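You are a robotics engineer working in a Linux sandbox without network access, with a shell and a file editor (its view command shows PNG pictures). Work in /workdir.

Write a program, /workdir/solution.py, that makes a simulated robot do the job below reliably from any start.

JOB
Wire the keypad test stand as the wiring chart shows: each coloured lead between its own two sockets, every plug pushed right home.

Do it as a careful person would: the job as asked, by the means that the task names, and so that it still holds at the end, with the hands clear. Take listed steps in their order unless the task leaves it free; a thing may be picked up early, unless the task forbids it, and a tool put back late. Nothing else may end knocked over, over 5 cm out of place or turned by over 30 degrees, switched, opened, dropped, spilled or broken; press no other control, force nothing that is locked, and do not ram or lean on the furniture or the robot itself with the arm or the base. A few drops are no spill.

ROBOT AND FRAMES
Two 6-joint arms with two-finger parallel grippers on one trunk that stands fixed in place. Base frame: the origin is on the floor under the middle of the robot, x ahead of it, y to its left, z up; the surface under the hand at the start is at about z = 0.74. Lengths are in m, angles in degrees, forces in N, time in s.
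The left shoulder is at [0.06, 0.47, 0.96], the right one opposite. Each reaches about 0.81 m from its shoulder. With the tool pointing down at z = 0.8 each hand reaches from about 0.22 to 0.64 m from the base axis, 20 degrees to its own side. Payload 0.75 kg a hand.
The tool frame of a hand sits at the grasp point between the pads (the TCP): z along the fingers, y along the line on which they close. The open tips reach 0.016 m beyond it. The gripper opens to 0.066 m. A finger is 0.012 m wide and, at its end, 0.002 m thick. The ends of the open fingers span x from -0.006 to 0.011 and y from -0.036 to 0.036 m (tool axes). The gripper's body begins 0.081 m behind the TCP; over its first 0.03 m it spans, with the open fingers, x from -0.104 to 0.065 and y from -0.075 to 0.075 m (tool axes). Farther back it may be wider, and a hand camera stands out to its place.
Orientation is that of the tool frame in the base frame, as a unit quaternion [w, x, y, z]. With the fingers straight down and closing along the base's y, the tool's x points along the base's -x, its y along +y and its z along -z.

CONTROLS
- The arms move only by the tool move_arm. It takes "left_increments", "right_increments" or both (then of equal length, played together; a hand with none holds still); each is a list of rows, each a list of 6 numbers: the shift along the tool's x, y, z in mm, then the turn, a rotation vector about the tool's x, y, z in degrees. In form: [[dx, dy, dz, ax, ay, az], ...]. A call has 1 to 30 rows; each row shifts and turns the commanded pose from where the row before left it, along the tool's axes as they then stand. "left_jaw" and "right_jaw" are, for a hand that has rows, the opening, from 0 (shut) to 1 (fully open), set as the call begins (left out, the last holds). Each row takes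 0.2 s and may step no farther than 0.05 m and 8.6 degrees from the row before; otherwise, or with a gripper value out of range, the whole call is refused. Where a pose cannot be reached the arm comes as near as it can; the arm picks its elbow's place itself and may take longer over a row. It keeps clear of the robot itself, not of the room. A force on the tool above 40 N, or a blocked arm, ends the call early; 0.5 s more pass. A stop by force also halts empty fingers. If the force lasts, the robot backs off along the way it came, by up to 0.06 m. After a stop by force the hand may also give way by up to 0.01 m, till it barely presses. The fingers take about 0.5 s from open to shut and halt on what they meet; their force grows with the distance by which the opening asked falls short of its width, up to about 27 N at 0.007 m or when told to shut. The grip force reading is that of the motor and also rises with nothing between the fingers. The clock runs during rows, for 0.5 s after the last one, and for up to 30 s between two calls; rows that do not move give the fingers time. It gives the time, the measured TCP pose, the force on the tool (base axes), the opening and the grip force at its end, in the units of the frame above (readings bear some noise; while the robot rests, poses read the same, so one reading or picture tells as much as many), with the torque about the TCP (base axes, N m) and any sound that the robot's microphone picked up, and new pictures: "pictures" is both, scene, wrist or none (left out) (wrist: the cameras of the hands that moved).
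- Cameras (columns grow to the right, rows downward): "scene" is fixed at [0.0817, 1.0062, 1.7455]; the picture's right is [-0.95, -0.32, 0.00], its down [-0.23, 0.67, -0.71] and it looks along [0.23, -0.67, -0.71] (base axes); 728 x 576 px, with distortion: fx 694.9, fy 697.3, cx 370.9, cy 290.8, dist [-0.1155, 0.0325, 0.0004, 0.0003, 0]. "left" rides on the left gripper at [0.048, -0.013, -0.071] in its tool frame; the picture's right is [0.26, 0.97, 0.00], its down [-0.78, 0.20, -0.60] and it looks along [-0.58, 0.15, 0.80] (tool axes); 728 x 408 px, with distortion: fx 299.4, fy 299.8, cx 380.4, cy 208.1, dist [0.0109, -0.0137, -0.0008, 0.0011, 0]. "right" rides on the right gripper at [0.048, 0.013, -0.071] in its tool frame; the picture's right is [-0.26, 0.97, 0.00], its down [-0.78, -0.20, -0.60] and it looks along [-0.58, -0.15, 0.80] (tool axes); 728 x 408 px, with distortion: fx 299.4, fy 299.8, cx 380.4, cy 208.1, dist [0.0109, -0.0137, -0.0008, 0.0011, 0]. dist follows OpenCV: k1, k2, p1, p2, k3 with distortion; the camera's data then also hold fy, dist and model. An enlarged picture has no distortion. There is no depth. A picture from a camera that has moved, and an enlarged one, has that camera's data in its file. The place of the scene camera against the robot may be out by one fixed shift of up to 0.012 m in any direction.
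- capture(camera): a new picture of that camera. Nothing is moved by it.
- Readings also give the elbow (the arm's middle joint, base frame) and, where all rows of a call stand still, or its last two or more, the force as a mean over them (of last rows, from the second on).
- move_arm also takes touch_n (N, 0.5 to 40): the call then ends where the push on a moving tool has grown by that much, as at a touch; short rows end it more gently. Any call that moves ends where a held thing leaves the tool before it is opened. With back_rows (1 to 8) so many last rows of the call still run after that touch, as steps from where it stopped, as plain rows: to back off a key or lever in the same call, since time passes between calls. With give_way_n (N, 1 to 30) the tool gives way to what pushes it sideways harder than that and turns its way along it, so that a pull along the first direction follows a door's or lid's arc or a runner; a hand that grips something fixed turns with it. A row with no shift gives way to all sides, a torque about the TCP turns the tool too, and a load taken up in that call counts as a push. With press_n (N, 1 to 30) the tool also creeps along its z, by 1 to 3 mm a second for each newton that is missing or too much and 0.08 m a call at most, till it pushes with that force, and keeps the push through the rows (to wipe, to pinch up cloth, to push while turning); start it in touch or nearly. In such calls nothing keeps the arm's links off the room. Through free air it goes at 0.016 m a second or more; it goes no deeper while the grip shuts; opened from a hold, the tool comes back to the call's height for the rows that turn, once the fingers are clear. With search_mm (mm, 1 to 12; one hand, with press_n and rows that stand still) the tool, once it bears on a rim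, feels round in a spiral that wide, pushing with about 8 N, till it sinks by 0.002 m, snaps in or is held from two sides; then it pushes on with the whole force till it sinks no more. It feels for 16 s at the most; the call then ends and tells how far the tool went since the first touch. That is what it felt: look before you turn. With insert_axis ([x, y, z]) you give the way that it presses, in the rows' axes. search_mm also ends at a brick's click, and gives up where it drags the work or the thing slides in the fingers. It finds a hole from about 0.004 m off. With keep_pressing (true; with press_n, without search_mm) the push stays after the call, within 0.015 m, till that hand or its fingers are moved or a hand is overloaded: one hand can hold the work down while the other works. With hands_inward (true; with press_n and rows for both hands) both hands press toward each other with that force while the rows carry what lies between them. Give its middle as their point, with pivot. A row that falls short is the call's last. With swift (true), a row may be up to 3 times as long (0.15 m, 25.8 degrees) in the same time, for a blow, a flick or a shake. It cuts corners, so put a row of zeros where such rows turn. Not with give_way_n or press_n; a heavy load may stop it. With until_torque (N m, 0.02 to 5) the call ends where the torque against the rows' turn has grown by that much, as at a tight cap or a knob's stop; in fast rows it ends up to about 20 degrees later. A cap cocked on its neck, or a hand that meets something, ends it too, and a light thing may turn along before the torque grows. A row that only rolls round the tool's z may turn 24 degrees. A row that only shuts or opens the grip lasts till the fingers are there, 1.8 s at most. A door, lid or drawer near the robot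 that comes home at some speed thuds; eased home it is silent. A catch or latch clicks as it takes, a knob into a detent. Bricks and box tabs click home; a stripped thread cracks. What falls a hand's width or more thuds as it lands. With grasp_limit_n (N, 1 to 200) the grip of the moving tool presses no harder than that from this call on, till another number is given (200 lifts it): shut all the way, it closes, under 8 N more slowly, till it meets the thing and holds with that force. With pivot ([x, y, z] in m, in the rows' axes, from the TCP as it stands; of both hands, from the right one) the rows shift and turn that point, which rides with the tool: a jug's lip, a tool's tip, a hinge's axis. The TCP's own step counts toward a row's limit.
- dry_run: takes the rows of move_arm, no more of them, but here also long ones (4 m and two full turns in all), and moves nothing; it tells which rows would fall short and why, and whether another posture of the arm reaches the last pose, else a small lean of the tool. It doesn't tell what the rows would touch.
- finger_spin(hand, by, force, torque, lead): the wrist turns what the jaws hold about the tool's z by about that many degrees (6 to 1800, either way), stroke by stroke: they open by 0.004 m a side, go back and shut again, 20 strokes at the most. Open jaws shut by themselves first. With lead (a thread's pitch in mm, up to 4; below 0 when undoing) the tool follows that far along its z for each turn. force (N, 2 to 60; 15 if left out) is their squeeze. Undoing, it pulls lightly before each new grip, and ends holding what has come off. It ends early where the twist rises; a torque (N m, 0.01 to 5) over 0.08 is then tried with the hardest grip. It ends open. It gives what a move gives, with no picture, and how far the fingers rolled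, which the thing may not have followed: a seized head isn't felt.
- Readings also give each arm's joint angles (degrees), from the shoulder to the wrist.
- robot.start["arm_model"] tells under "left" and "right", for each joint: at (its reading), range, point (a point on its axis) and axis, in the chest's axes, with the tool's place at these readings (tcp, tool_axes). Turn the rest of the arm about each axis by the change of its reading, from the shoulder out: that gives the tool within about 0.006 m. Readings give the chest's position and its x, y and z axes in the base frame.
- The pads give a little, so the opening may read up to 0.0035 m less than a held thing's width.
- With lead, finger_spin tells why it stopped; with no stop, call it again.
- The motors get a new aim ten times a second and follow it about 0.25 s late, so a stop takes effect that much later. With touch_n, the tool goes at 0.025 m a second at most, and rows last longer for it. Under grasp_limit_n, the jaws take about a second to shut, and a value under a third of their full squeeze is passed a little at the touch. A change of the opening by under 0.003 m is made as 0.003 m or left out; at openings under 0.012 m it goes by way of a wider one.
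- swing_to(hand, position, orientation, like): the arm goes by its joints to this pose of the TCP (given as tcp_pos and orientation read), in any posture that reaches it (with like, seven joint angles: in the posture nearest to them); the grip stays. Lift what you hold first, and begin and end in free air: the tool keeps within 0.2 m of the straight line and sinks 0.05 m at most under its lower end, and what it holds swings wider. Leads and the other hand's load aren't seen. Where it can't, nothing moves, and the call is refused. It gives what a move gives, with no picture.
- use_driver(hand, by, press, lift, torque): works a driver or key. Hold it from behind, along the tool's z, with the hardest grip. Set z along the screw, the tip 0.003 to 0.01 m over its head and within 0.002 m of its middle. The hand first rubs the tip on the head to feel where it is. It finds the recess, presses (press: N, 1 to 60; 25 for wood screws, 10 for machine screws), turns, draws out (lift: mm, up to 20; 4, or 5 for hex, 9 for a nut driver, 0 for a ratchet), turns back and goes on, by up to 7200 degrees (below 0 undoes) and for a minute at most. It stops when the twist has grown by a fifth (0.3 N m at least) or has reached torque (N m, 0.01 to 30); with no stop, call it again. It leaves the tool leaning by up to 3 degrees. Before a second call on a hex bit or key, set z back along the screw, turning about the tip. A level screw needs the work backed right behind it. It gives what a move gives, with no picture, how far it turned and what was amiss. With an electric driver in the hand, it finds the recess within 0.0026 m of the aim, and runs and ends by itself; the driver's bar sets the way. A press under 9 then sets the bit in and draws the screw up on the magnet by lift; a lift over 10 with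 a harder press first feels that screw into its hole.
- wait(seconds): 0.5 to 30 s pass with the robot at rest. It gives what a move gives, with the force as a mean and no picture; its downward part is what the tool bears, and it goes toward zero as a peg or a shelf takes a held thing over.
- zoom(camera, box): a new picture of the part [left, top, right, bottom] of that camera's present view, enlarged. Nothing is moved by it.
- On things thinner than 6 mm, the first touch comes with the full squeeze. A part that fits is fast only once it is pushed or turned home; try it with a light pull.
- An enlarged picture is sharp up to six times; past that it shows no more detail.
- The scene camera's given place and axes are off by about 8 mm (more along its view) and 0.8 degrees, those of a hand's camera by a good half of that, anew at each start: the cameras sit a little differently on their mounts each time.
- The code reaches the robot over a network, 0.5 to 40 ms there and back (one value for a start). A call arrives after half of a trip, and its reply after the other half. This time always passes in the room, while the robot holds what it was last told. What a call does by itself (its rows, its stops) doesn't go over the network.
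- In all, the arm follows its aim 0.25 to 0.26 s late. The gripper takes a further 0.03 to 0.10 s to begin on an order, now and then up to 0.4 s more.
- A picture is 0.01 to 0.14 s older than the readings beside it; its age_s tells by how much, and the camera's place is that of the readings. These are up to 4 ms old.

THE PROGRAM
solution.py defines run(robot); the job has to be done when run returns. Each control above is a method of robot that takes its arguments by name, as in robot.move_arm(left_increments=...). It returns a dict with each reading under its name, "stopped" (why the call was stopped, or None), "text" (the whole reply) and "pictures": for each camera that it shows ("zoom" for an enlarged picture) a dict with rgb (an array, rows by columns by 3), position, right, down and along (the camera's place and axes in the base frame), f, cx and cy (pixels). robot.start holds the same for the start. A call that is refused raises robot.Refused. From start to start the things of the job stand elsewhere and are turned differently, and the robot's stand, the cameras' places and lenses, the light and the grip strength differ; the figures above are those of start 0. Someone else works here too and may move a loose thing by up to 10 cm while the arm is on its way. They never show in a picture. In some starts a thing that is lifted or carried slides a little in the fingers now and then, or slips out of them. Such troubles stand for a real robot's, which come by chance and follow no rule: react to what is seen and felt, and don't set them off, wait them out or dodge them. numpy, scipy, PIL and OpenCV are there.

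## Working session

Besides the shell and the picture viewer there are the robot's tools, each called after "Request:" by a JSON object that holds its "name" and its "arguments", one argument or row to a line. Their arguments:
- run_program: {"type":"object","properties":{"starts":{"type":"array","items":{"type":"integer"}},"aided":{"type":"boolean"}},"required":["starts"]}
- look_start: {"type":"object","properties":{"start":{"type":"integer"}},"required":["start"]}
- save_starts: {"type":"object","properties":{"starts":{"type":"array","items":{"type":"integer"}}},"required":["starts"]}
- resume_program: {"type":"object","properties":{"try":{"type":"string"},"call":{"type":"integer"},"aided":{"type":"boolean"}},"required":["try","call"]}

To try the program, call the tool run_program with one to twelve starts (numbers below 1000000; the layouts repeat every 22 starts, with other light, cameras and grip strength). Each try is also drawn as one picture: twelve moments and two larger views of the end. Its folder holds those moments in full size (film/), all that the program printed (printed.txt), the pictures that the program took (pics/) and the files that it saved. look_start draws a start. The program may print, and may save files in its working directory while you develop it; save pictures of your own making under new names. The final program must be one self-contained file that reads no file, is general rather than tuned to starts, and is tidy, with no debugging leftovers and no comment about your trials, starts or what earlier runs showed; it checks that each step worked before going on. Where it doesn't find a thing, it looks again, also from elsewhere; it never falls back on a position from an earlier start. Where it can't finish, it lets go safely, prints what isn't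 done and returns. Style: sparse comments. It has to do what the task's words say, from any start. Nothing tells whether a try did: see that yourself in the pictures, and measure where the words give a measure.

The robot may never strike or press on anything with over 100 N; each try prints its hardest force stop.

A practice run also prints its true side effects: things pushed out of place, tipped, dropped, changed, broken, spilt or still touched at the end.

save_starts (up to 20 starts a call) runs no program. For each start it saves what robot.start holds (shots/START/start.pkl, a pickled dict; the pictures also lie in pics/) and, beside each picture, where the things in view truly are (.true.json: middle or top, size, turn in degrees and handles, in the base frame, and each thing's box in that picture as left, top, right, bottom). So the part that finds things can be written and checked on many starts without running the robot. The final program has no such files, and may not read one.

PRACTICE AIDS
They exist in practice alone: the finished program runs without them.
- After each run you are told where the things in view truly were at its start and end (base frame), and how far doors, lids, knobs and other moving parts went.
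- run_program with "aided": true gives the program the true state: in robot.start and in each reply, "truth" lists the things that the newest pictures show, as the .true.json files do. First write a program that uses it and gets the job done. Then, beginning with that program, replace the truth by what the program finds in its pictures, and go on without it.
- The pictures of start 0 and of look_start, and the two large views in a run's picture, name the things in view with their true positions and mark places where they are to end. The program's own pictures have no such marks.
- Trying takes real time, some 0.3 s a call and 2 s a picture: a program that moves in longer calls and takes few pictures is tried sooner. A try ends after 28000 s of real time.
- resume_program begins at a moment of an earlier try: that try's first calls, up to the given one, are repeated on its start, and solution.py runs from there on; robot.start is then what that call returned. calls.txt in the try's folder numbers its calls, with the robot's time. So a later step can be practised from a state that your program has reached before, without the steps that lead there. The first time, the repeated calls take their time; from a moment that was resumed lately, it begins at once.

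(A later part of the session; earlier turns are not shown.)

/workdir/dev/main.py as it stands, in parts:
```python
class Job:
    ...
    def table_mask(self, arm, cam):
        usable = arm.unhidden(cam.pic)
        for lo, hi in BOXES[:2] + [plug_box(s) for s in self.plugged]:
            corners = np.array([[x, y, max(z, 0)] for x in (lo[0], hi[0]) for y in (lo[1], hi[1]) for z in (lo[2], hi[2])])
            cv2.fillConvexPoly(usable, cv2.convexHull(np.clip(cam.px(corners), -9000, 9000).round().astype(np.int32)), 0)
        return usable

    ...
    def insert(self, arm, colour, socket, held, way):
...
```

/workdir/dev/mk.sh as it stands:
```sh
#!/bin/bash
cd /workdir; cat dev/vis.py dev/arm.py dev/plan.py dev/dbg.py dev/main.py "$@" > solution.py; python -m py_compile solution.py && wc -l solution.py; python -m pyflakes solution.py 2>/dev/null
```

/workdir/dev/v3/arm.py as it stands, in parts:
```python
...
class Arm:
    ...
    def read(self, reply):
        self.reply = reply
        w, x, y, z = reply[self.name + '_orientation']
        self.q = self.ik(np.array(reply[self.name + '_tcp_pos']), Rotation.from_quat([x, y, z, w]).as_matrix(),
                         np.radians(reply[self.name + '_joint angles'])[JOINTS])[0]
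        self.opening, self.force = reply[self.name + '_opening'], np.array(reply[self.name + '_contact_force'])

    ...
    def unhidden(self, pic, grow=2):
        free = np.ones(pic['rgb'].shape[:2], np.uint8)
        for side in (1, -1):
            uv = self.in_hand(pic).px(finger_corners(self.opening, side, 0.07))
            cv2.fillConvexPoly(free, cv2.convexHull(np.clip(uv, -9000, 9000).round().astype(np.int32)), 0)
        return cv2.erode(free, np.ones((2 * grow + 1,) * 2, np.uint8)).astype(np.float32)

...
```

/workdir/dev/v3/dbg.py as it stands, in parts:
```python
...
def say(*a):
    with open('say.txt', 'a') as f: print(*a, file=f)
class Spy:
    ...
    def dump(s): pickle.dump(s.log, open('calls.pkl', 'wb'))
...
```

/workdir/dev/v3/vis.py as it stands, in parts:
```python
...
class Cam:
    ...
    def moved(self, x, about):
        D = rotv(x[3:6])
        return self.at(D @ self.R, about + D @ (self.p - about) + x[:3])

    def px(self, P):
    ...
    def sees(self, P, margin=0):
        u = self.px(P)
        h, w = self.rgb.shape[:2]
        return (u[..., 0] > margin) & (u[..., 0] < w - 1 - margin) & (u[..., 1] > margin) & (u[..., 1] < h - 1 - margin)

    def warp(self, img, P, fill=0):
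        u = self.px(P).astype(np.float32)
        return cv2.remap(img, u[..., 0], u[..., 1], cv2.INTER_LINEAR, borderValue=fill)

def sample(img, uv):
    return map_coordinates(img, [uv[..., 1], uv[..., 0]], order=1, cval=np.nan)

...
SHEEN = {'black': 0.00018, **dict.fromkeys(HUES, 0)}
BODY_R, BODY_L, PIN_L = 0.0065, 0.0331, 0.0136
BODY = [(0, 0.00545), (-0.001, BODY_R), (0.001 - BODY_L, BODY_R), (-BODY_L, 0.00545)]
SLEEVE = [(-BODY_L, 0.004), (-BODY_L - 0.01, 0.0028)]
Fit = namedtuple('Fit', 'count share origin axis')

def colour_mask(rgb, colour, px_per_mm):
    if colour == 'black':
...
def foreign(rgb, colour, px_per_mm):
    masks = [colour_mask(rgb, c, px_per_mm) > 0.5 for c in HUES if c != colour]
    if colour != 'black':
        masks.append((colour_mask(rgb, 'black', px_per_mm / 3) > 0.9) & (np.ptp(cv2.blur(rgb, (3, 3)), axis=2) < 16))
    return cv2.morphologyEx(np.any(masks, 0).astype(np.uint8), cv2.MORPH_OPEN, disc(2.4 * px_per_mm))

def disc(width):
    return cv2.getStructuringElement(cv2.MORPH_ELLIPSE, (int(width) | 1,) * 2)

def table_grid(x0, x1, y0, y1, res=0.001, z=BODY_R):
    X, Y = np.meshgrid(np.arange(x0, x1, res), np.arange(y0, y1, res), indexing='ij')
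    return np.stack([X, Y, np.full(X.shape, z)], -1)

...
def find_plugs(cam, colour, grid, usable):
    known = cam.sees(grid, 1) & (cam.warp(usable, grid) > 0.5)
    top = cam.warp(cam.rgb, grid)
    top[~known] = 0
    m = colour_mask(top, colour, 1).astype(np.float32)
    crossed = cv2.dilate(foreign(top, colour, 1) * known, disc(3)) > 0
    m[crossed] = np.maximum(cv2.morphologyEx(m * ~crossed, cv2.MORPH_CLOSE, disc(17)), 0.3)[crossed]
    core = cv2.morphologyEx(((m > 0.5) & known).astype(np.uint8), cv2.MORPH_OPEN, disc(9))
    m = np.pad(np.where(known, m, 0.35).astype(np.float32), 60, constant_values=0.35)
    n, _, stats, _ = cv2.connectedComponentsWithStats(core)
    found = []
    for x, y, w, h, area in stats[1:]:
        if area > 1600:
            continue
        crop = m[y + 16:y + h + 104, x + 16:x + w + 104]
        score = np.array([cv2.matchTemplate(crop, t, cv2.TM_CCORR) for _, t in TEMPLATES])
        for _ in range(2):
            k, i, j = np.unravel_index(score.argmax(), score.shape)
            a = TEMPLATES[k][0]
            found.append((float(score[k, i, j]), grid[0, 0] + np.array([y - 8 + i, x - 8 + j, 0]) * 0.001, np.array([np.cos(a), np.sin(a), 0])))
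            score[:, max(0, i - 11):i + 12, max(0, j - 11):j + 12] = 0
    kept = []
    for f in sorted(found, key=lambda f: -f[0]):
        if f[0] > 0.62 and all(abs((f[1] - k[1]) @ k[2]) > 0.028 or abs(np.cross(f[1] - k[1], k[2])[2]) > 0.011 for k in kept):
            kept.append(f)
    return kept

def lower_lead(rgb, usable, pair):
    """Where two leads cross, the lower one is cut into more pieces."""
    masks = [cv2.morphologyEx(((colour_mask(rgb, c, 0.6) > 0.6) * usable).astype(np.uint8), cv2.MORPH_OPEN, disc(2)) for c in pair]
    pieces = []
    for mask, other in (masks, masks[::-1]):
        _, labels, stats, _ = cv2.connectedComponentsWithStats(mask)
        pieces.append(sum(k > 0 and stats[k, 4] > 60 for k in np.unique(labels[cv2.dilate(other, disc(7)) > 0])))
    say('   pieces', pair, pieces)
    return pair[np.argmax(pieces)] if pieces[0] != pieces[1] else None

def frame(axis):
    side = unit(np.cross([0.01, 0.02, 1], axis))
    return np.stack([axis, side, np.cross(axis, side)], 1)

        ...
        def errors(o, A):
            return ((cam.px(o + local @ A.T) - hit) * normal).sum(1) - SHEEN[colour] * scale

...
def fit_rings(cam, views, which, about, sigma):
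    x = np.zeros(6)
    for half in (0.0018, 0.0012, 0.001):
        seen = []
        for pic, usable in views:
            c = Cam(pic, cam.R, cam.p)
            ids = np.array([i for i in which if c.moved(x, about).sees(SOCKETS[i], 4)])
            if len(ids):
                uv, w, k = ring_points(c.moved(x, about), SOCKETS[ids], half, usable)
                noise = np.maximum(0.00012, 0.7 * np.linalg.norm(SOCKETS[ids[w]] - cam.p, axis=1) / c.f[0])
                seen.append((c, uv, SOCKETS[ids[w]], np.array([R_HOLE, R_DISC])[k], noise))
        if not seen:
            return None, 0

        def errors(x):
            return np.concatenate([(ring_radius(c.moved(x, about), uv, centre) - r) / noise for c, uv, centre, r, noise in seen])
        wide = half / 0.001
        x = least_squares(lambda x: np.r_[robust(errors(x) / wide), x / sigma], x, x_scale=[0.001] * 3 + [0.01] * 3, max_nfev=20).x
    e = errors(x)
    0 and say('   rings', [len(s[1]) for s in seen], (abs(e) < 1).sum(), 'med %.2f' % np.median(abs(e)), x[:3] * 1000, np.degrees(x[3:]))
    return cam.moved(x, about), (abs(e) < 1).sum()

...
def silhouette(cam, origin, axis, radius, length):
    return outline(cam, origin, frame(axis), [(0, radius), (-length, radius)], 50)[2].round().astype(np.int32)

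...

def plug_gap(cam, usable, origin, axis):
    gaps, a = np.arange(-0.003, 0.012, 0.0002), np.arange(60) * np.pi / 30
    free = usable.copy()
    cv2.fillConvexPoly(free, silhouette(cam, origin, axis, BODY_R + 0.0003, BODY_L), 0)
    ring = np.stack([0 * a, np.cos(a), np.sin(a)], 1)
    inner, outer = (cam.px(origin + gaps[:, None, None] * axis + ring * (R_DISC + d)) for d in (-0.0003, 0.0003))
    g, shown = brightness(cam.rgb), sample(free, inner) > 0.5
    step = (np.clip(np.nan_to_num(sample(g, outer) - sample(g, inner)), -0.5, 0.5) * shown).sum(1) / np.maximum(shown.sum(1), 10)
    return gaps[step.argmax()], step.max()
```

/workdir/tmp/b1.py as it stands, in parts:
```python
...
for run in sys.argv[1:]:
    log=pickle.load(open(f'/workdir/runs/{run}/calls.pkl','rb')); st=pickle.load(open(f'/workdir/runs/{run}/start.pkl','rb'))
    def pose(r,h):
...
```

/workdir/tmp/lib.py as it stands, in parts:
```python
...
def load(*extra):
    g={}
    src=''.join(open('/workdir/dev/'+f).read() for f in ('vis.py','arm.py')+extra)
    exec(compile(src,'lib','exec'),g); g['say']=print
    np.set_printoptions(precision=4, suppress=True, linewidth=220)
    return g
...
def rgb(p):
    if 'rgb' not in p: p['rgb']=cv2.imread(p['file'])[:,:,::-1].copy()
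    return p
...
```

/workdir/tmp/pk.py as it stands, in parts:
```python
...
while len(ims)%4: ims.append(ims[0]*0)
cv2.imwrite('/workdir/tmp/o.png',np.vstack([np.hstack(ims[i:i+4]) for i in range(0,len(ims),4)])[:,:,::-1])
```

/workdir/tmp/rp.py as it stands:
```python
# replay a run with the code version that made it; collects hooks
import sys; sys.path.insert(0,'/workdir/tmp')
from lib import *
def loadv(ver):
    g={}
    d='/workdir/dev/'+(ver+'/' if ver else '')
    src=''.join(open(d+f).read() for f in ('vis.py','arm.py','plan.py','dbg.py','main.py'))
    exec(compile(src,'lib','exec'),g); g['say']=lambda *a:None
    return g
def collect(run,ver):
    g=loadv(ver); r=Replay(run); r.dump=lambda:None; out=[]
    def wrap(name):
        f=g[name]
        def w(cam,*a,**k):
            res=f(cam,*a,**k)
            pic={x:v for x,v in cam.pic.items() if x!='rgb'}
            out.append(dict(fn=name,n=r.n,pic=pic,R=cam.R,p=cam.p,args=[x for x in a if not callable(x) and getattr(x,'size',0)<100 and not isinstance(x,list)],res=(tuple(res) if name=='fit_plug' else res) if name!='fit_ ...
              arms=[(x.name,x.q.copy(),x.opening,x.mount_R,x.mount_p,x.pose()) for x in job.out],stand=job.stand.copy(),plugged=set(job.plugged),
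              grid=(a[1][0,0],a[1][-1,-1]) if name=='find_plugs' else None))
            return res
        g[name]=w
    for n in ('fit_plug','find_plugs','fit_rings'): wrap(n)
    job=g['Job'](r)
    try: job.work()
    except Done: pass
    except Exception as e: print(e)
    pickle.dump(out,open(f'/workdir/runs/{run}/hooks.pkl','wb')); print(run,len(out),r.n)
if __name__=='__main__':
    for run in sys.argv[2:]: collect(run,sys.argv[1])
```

```bash
cd /workdir && python - <<'E'
s=open('dev/vis.py').read()
s=s.replace("BODY_R, BODY_L, PIN_L = 0.0065, 0.0331, 0.0136\n","BODY_R, BODY_L, PIN_L, CORD_R = 0.0065, 0.0331, 0.0136, 0.0023\n")
s=s.replace("Fit = namedtuple('Fit', 'count share origin axis')\n","Fit = namedtuple('Fit', 'count share origin axis')\nStretch = namedtuple('Stretch', 'back point axis shown')\n")
s=s.replace("def frame(axis):",'''def cord_mask(cam, usable, colour, near):
    scale = 0.001 * cam.f[0] / np.linalg.norm(near - cam.p)
    return cv2.GaussianBlur((colour_mask(cam.rgb, colour, scale) * usable).astype(np.float32), (0, 0), 1.3 * scale)

def trace_cord(cam, usable, colour, origin, axis):
    """Follows a cord back from its plug, also through short hidden stretches."""
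    mask, step = cord_mask(cam, usable, colour, origin), 0.005
    kink, bend = (a.reshape(-1, 1) for a in np.meshgrid(np.linspace(-0.5, 0.5, 15), np.linspace(-0.14, 0.14, 9)))
    point, angle, cord = np.r_[(origin - axis * BODY_L)[:2], CORD_R], np.arctan2(-axis[1], -axis[0]), []
    for back in BODY_L + step * np.arange(1, 39):
        angles = angle + kink + bend * np.arange(12)
        ways = np.stack([np.cos(angles), np.sin(angles), 0 * angles], -1)
        support = np.nan_to_num(sample(mask, cam.px(point + np.cumsum(ways, 1) * step / 2)))
        k = np.argmax(support @ np.linspace(0.13, 0.04, 12) - 0.35 * kink[:, 0] ** 2 - 3 * bend[:, 0] ** 2)
        point, angle = point + ways[k, :2].mean(0) * step, angles[k, 2]
        cord.append(Stretch(back, point, -ways[k, 2], support[k, 1] > 0.4))
        if len(cord) > 6 and not any(s.shown for s in cord[-7:]):
            break
    return cord

def frame(axis):''')
open('dev/vis.py','w').write(s)
E
cat > tmp/tr.py <<'E'
import sys; sys.path.insert(0,'/workdir/tmp')
from rp import *
g=loadv(''); globals().update({k:v for k,v in g.items() if not k.startswith('__')})
def looks(run):
    class R: start=pickle.load(open(f'/workdir/runs/{run}/start.pkl','rb'))
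    job=Job(R); H=pickle.load(open(f'/workdir/runs/{run}/hooks.pkl','rb'))
    for h in H:
        if h['fn']=='find_plugs' and h['n']>26 and h['grid'][1][1]-h['grid'][0][1]>0.2 and h['res']:
            nm,q,op,mR,mp,_=h['arms'][0]; arm=job.arms[nm=='right']; arm.opening,arm.mount_R,arm.mount_p=op,mR,mp
            cam=Cam(rgb(h['pic']),h['R'],h['p']); job.plugged=h['plugged']
            yield h,cam,job.table_mask(arm,cam),job
def draw(cam,usable,h,run):
    im=cam.rgb.copy(); colour=h['args'][0]; pts=[]
    for sc,c,ax in h['res']:
        if sc<0.85: continue
        o=c+ax*BODY_L/2; pts.append(cam.px(o))
        for s in trace_cord(cam,usable,colour,o,ax):
            u=cam.px(s.point); pts.append(u); cv2.circle(im,tuple(int(v) for v in u),1,(255,255,255) if s.shown else (255,0,255),-1)
    if not pts: return None
    c=np.clip((np.min(pts,0)+np.max(pts,0))/2-[150,120],0,[728-300,408-240]).astype(int); im=im[c[1]:c[1]+240,c[0]:c[0]+300].copy()
    cv2.putText(im,f"{run[9:]} {h['n']} {colour[:3]}",(4,14),0,0.5,(255,255,0),1); return im
if __name__=='__main__':
    ims=[]
    for a in sys.argv[1:]:
        run,ns=a.split(':'); run='016_start'+run; ns=[int(n) for n in ns.split(',')]; L=list(looks(run))
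        for n in ns:
            for h,cam,us,job in L:
                if h['n']>=n:
                    im=draw(cam,us,h,run)
                    if im is not None: ims.append(im); break
    while len(ims)%5: ims.append(ims[0]*0)
    cv2.imwrite('/workdir/tmp/o.png',np.vstack([np.hstack(ims[i:i+5]) for i in range(0,len(ims),5)])[:,:,::-1])
E
grep -h "=====" runs/016_start{32,34}/say.txt | tr '\n' ' '; python tmp/tr.py 32:168,191,201 34:71,97,226,249 39:185,207 28:146,201 30:186 33:212 24:74 26:187 3:119,237,141 37:228 23:53
```

```text
===== red [0, 3] call 27 ===== red [0] call 51 ===== black [1, 5] call 73 ===== black [5] call 96 ===== yellow [7, 8] call 117 ===== yellow [7] call 140 ===== green [2, 4] call 169 ===== green [2] call 190 ===== green [2] call 200 ===== green [2] call 213 ===== blue [6, 9] call 233 ===== blue [9] call 261 ===== check call 282 ===== red [0, 3] call 27 ===== red [3] call 47 ===== black [1, 5] call 70 ===== black [5] call 96 ===== black [5] call 103 ===== black [5] call 111 ===== black [5] call 125 ===== blue [6, 9] call 136 ===== blue [6] call 158 ===== yellow [7, 8] call 179 ===== yellow [7] call 202 ===== green [2, 4] call 225 ===== green [4] call 248 ===== black [5] call 272 ===== black [5] call 280 ===== black [5] call 288 ===== black [5] call 300 ===== black [5] call 315 ===== black [5] call 328 
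```

View /workdir/tmp/o.png

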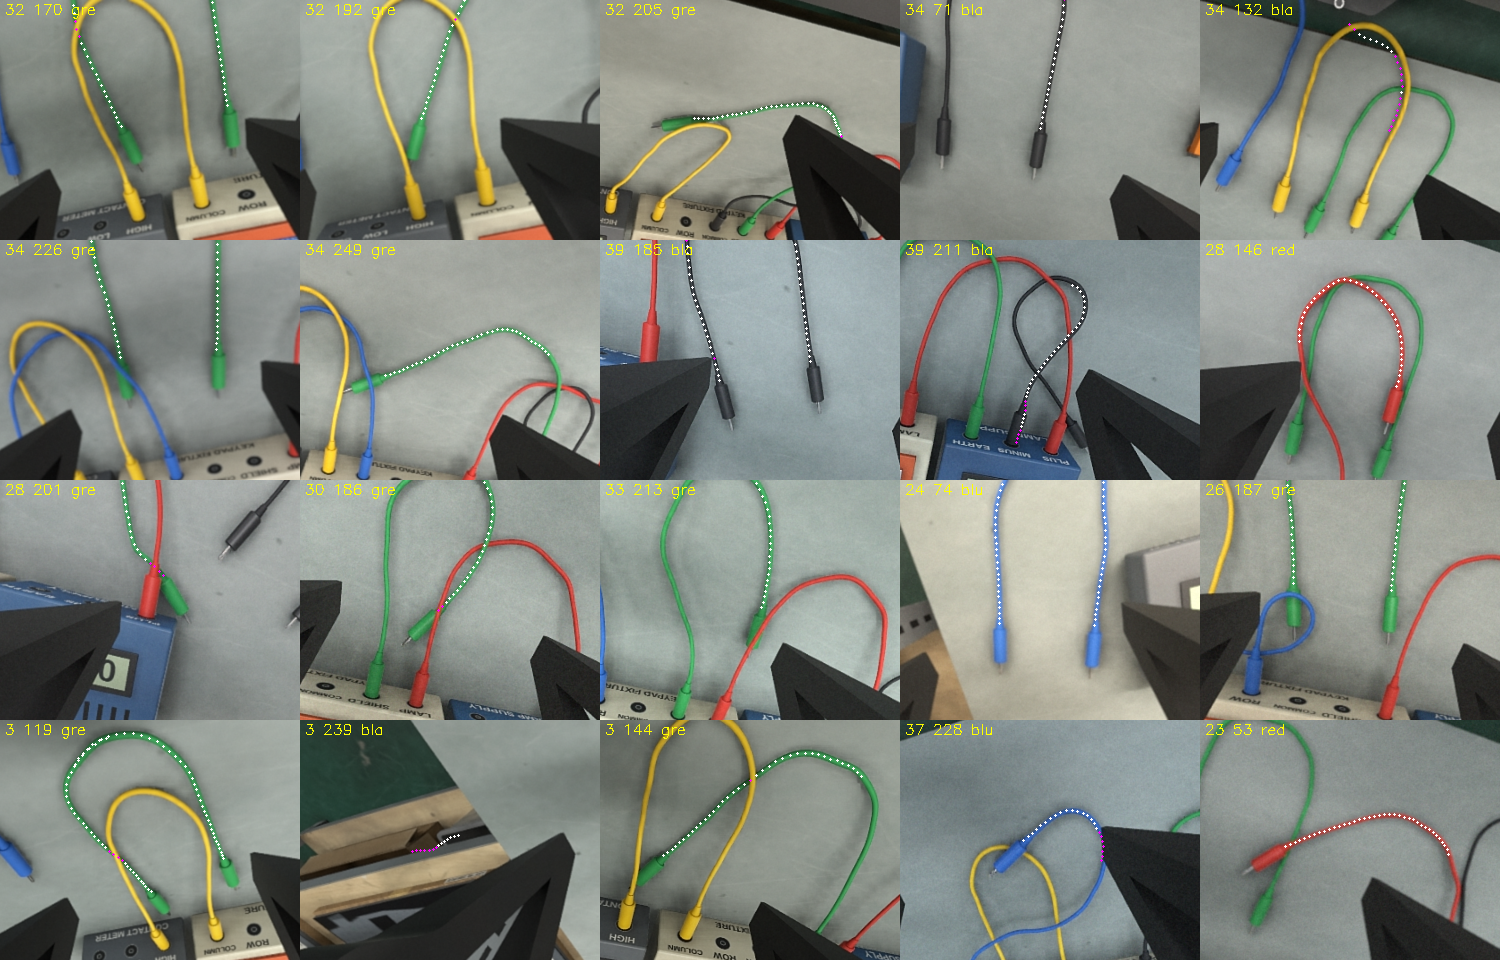

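```bash
cd /workdir && cat > tmp/t3.py <<'E'
from tr import *
ims=[]
for run in ('3','24','34','39'):
    grid=table_grid(-0.4,0.25,-0.6,0.7,res=0.002,z=0); acc=np.zeros(grid.shape); best=np.full(grid.shape[:2],9.)
    class R: start=pickle.load(open(f'/workdir/runs/016_start{run}/start.pkl','rb'))
    job=Job(R)
    for h in pickle.load(open(f'/workdir/runs/016_start{run}/hooks.pkl','rb')):
        if h['fn']=='find_plugs' and h['n']<27 and h['args'][0]=='red':
            nm,q,op,mR,mp,_=h['arms'][0]; arm=job.arms[nm=='right']; arm.opening,arm.mount_R,arm.mount_p=op,mR,mp
            cam=Cam(rgb(h['pic']),h['R'],h['p']); ok=cam.sees(grid,1)&(cam.warp(arm.unhidden(cam.pic),grid)>0.5)
            d=np.where(ok,np.linalg.norm(grid-cam.p,axis=2),9); m=d<best; acc[m]=cam.warp(cam.rgb,grid)[m]; best[m]=d[m]
    im=acc.astype(np.uint8)
    for x in (-0.3,-0.2,0): im[int((x+0.4)/0.002),::4]=255,0,255
    for y in (-0.45,-0.4,0.45,0.5): im[::4,int((y+0.6)/0.002)]=255,0,255
    ims.append(im[::-1,::-1])
cv2.imwrite('/workdir/tmp/o.png',np.vstack([np.hstack(ims[:2]),np.hstack(ims[2:])])[:,:,::-1])
for h,cam,us,job in looks('016_start34'):
    if h['n']==71:
        grid=table_grid(-0.05,0.15,0.2,0.45); known=cam.sees(grid,1)&(cam.warp(us,grid)>0.5); top=cam.warp(cam.rgb,grid); t0=top.copy(); top[~known]=0
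        m=colour_mask(top,'black',1); cv2.imwrite('/workdir/tmp/o2.png',np.hstack([t0,top,np.repeat((m*255).astype(np.uint8)[...,None],3,2)])[:,:,::-1])
E
cd tmp && python t3.py
```

```text
(no output)
```

View /workdir/tmp/o.png

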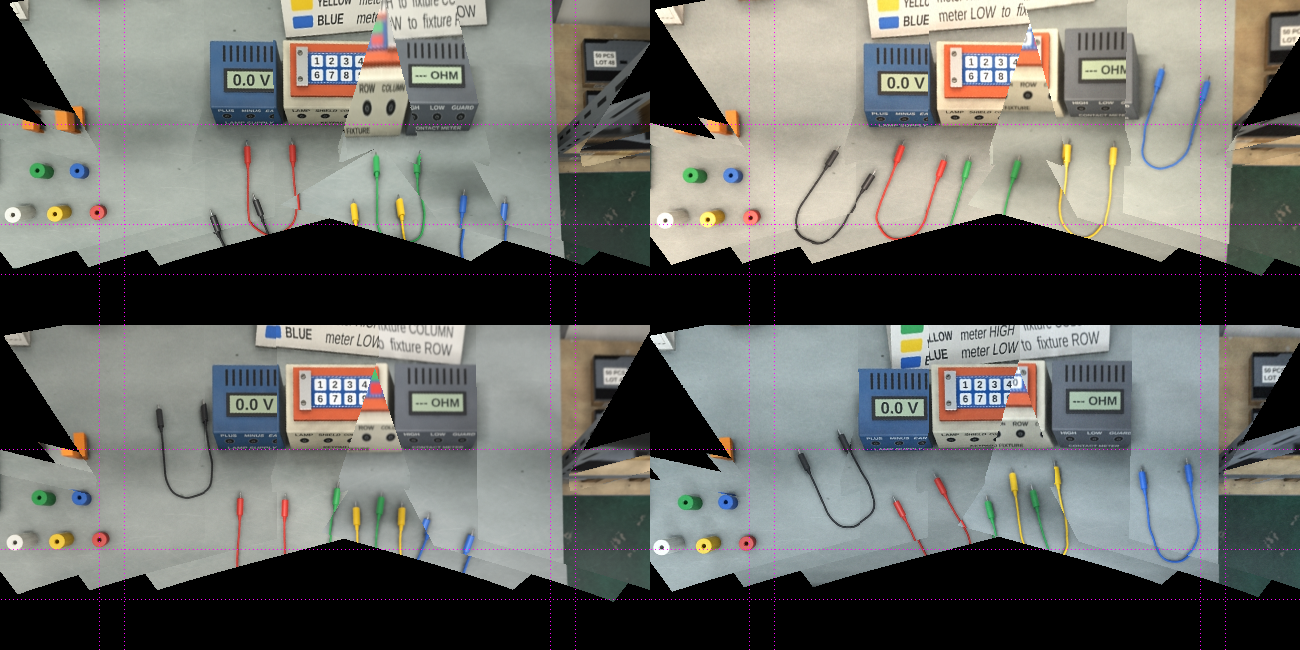

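View /workdir/tmp/o2.png

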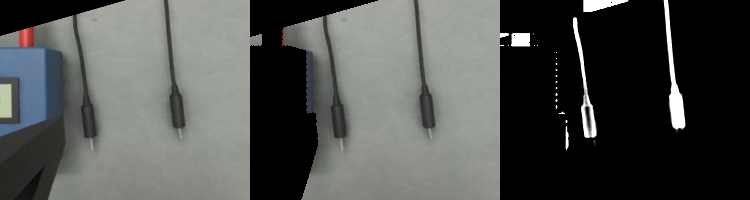

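```bash
cd /workdir && python - <<'E'
s=open('dev/vis.py').read()
s=s.replace("""    crossed = cv2.dilate(foreign(top, colour, 1) * known, disc(3)) > 0
""","""    m = np.where(m > 0.1, cv2.morphologyEx(m, cv2.MORPH_CLOSE, disc(7)), m)
    crossed = cv2.dilate(foreign(top, colour, 1) * known, disc(3)) > 0
""")
s=s.replace("""def lower_lead(""","""def on_table(cam, usable, centre, axis):
    grey, beside = cam.rgb.max(2), np.array([[s, w, 0] for s in np.linspace(-0.02, 0.02, 9) for w in np.linspace(0.011, 0.035, 9)])
    bare = (grey > 0.5 * np.percentile(grey[usable > 0], 70)) & (np.ptp(cam.rgb, axis=2) < 0.25 * grey)
    seen = np.where(usable > 0, bare, 0.5).astype(np.float32)
    return min(np.nan_to_num(sample(seen, cam.px(centre + beside * [1, side, 1] @ frame(axis).T)), nan=0.5).mean() for side in (1, -1))

def lower_lead(""")
open('dev/vis.py','w').write(s)
E
cat > tmp/t4.py <<'E'
from tr import *
out=[]
for run in sys.argv[2:]:
    run='016_start'+run; log=pickle.load(open(f'/workdir/runs/{run}/calls.pkl','rb'))
    class R: start=pickle.load(open(f'/workdir/runs/{run}/start.pkl','rb'))
    job=Job(R)
    for h in pickle.load(open(f'/workdir/runs/{run}/hooks.pkl','rb')):
        if h['fn']!='find_plugs': continue
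        nm,q,op,mR,mp,_=h['arms'][0]; arm=job.arms[nm=='right']; arm.opening,arm.mount_R,arm.mount_p=op,mR,mp
        cam=Cam(rgb(h['pic']),h['R'],h['p']); job.plugged=h['plugged']; us=job.table_mask(arm,cam); colour=h['args'][0]
        a,b=h['grid']; new=find_plugs(cam,colour,table_grid(a[0],b[0]+1e-4,a[1],b[1]+1e-4),us)
        T=[np.array(t['centre'])-h['stand'][:3] for t in log[h['n']-1][3]['truth'] if t['name'].endswith('plug') and colour in t['name'] and t['centre'][2]<0.765]
        for tag,res in (('old',h['res']),('new',new)):
            for sc,c,ax in res:
                if sc>0.75: out.append((tag,run,h['n'],colour,sc,min([np.linalg.norm((t-c)[:2]) for t in T]+[1])<0.025,on_table(cam,us,c,ax),c[:2].round(3)))
        h['pic'].pop('rgb')
pickle.dump(out,open(sys.argv[1],'wb'))
E
cd tmp; export OMP_NUM_THREADS=1; python t4.py a.pkl 3 23 24 26 28 30 & python t4.py b.pkl 32 33 34 37 38 39; wait; python - <<'E'
import pickle,numpy as np
o=pickle.load(open('a.pkl','rb'))+pickle.load(open('b.pkl','rb'))
for tag in ('old','new'):
  for bl in (1,0):
    s=[x for x in o if x[0]==tag and (x[3]=='black')==bl]
    print(tag,'black' if bl else 'col','TP',sum(x[5] for x in s),'>.95',sum(x[5] and x[4]>.95 for x in s),'FP',sum(not x[5] for x in s),'TP table',np.sort([x[6] for x in s if x[5]])[:8].round(2))
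print([(x[1][9:],x[2],x[3][:3],round(x[4],2),round(float(x[6]),2),x[7].tolist()) for x in o if x[0]=='new' and not x[5]][:60])
E
```

```text
old black TP 125 >.95 93 FP 67 TP table [0.24 0.39 0.41 0.41 0.41 0.41 0.42 0.42]
old col TP 606 >.95 548 FP 50 TP table [0.24 0.41 0.43 0.45 0.45 0.45 0.45 0.45]
new black TP 141 >.95 109 FP 73 TP table [0.24 0.39 0.4  0.4  0.4  0.41 0.41 0.41]
new col TP 606 >.95 549 FP 50 TP table [0.24 0.41 0.43 0.45 0.45 0.45 0.45 0.45]
[('3', 10, 'bla', 0.92, 0.53, [-0.025, -0.17]), ('3', 10, 'red', 1.16, 0.95, [-0.086, 0.188]), ('3', 10, 'blu', 0.8, 0.5, [-0.026, 0.132]), ('3', 10, 'blu', 0.76, 0.5, [-0.015, 0.195]), ('3', 11, 'bla', 0.94, 0.31, [-0.108, -0.425]), ('3', 11, 'bla', 0.91, 0.41, [0.115, -0.418]), ('3', 11, 'bla', 0.91, 0.5, [0.103, -0.406]), ('3', 11, 'gre', 0.88, 0.99, [-0.097, -0.137]), ('3', 12, 'bla', 0.75, 0.25, [-0.066, -0.429]), ('3', 24, 'yel', 0.76, 0.66, [-0.17, 0.568]), ('3', 24, 'gre', 0.75, 0.74, [-0.099, 0.602]), ('3', 26, 'blu', 1.01, 0.5, [0.145, 0.303]), ('3', 239, 'bla', 1.21, 0.26, [-0.104, -0.449]), ('3', 243, 'bla', 0.89, 0.02, [-0.095, -0.445]), ('3', 243, 'bla', 0.85, 0.23, [0.04, -0.452]), ('3', 244, 'bla', 0.89, 0.11, [-0.027, -0.443]), ('3', 246, 'bla', 0.78, 0.35, [-0.003, -0.45]), ('3', 247, 'bla', 1.22, 0.22, [-0.104, -0.452]), ('3', 249, 'bla', 0.82, 0.35, [-0.024, -0.444]), ('3', 250, 'bla', 0.79, 0.37, [-0.003, -0.449]), ('3', 250, 'bla', 0.75, 0.26, [-0.039, -0.449]), ('3', 251, 'bla', 0.82, 0.1, [-0.027, -0.442]), ('3', 252, 'bla', 1.22, 0.29, [-0.103, -0.447]), ('23', 10, 'gre', 0.81, 0.94, [-0.101, 0.032]), ('23', 11, 'blu', 0.89, 0.7, [-0.084, -0.358]), ('23', 12, 'bla', 0.96, 0.46, [-0.014, -0.447]), ('23', 24, 'bla', 0.75, 1.0, [-0.098, 0.247]), ('23', 24, 'blu', 0.81, 0.5, [-0.093, 0.517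]), ('23', 25, 'bla', 0.76, 0.78, [-0.116, 0.022]), ('23', 26, 'bla', 0.98, 0.83, [-0.089, 0.254]), ('24', 24, 'gre', 0.76, 0.75, [-0.107, 0.596]), ('26', 12, 'bla', 0.89, 0.23, [-0.018, -0.438]), ('26', 24, 'blu', 0.85, 0.5, [-0.096, 0.522]), ('28', 12, 'bla', 0.92, 0.59, [-0.019, -0.438]), ('28', 24, 'bla', 0.8, 0.82, [-0.069, 0.122]), ('28', 24, 'blu', 0.9, 0.5, [-0.099, 0.524]), ('28', 100, 'blu', 0.92, 0.56, [-0.021, -0.151]), ('28', 207, 'gre', 0.75, 0.68, [-0.098, 0.593]), ('28', 213, 'gre', 0.77, 0.72, [-0.091, 0.602]), ('28', 214, 'gre', 0.75, 0.73, [-0.097, 0.594]), ('28', 305, 'gre', 0.75, 0.63, [-0.098, 0.594]), ('28', 306, 'gre', 0.76, 0.62, [-0.096, 0.593]), ('28', 311, 'gre', 0.76, 0.76, [-0.093, 0.602]), ('28', 312, 'gre', 0.76, 0.7, [-0.098, 0.593]), ('28', 339, 'gre', 0.75, 0.66, [-0.098, 0.593]), ('30', 24, 'yel', 0.76, 0.69, [-0.171, 0.563]), ('30', 24, 'gre', 0.76, 0.48, [-0.1, 0.598]), ('30', 24, 'blu', 0.86, 0.5, [-0.1, 0.53]), ('30', 25, 'blu', 0.87, 0.5, [0.141, 0.266]), ('30', 26, 'bla', 0.83, 0.96, [-0.093, 0.328]), ('32', 24, 'yel', 0.75, 0.65, [-0.17, 0.559]), ('32', 24, 'gre', 0.76, 0.68, [-0.1, 0.594]), ('32', 97, 'bla', 0.82, 0.87, [-0.169, 0.167]), ('33', 12, 'bla', 0.87, 0.45, [-0.018, -0.45]), ('33', 24, 'yel', 0.76, 0.68, [-0.17, 0.567]), ('33', 24, 'blu', 0.89, 0.5, [-0.099, 0.533]), ('33', 25, 'blu', 0.85, 0.5, [0.014, 0.261]), ('33', 26, 'blu', 1.03, 0.5, [0.142, 0.299]), ('34', 11, 'gre', 1.25, 0.94, [-0.1, 0.044]), ('34', 12, 'bla', 0.96, 0.47, [-0.023, -0.432])]
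```

```bash
cd /workdir && python - <<'E'
def sub(s,a,b):
    assert s.count(a)==1,(s.count(a),a)
    return s.replace(a,b)
s=open('dev/vis.py').read()
s=sub(s,"    return min(np.nan_to_num(sample(seen, cam.px(centre + beside * [1, side, 1] @ frame(axis).T)), nan=0.5).mean() for side in (1, -1))",
"    return all(np.nan_to_num(sample(seen, cam.px(centre + beside * [1, side, 1] @ frame(axis).T)), nan=0.5).mean() > 0.36 for side in (1, -1))")
s=sub(s,"def frame(axis):",'''def last_cover(cam, cord, mask):
    """How far back from the plug another cord still lies on top of this one."""
    along = np.linspace(0, 0.004, 4)[:, None]
    return max((s.back for s in cord if s.back < 0.165 and (sample(mask, cam.px(s.point + s.axis * along)) > 0.9).any()), default=0)

def centre_on_cord(cam, usable, colour, point, axis):
    mask, side, along = cord_mask(cam, usable, colour, point), frame(axis)[:, 1], axis * np.linspace(-0.008, 0.008, 9)[:, None]
    offsets = np.arange(-0.014, 0.0145, 0.001)
    support = np.array([np.nan_to_num(sample(mask, cam.px(point + side * o + along))).mean() for o in offsets])
    k = np.argmax(support - 15 * abs(offsets))
    say('   cord', offsets[k], support[k])
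    return point + side * offsets[k] if support[k] > 0.4 else None

def frame(axis):''')
s=sub(s,"def plug_gap(",'''def draped(cam, usable, colour, origin, axis):
    """Whether another cord lies across the front of a held plug."""
    front = np.zeros(usable.shape, np.uint8)
    cv2.fillConvexPoly(front, silhouette(cam, origin, axis, BODY_R - 0.0015, 0.02), 1)
    mask = foreign(cam.rgb, colour, 0.001 * cam.f[0] / ((origin - cam.p) @ cam.R[:, 2]))
    return (mask * front * usable).sum() / max((front * usable).sum(), 1)

def plug_gap(''')
s=sub(s,"    0 and say('   rings', [len(s[1]) for s in seen], (abs(e) < 1).sum(), 'med %.2f' % np.median(abs(e)), x[:3] * 1000, np.degrees(x[3:]))\n","")
s=sub(s,"    e = errors(x)\n    return cam.moved(x, about), (abs(e) < 1).sum()","    return cam.moved(x, about), (abs(errors(x)) < 1).sum()")
open('dev/vis.py','w').write(s)
E
cat > tmp/t5.py <<'E'
from tr import *
out=[]
for run in sys.argv[1:]:
    run='016_start'+run
    class R: start=pickle.load(open(f'/workdir/runs/{run}/start.pkl','rb'))
    job=Job(R)
    for h in pickle.load(open(f'/workdir/runs/{run}/hooks.pkl','rb')):
        if h['fn']!='fit_plug' or np.linalg.norm(h['p'])>0.1 or h['p'][2]>0: continue
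        nm,q,op,mR,mp,_=h['arms'][0]; arm=job.arms[nm=='right']; arm.opening,arm.mount_R,arm.mount_p=op,mR,mp
        cam=Cam(rgb(h['pic']),h['R'],h['p']); colour=h['args'][0]
        out.append((round(float(draped(cam,arm.unhidden(cam.pic),colour,*h['res'][2:])),2),run[9:],h['n'],colour[:3]))
print(len(out),sorted(out,reverse=True)[:30])
E
cd tmp; python t5.py 3 23 24 26 28 30 32 33 34 37 38 39
```

```text
246 [(0.49, '30', 206, 'gre'), (0.43, '30', 208, 'gre'), (0.33, '30', 195, 'gre'), (0.27, '30', 197, 'gre'), (0.26, '33', 225, 'gre'), (0.24, '33', 227, 'gre'), (0.0, '39', 283, 'blu'), (0.0, '39', 281, 'blu'), (0.0, '39', 254, 'blu'), (0.0, '39', 252, 'blu'), (0.0, '39', 195, 'bla'), (0.0, '39', 193, 'bla'), (0.0, '39', 169, 'gre'), (0.0, '39', 167, 'gre'), (0.0, '39', 144, 'gre'), (0.0, '39', 142, 'gre'), (0.0, '39', 123, 'yel'), (0.0, '39', 121, 'yel'), (0.0, '39', 102, 'yel'), (0.0, '39', 100, 'yel'), (0.0, '39', 77, 'red'), (0.0, '39', 75, 'red'), (0.0, '39', 52, 'red'), (0.0, '39', 50, 'red'), (0.0, '39', 38, 'red'), (0.0, '39', 36, 'red'), (0.0, '38', 243, 'blu'), (0.0, '38', 241, 'blu'), (0.0, '38', 222, 'blu'), (0.0, '38', 220, 'blu')]
```

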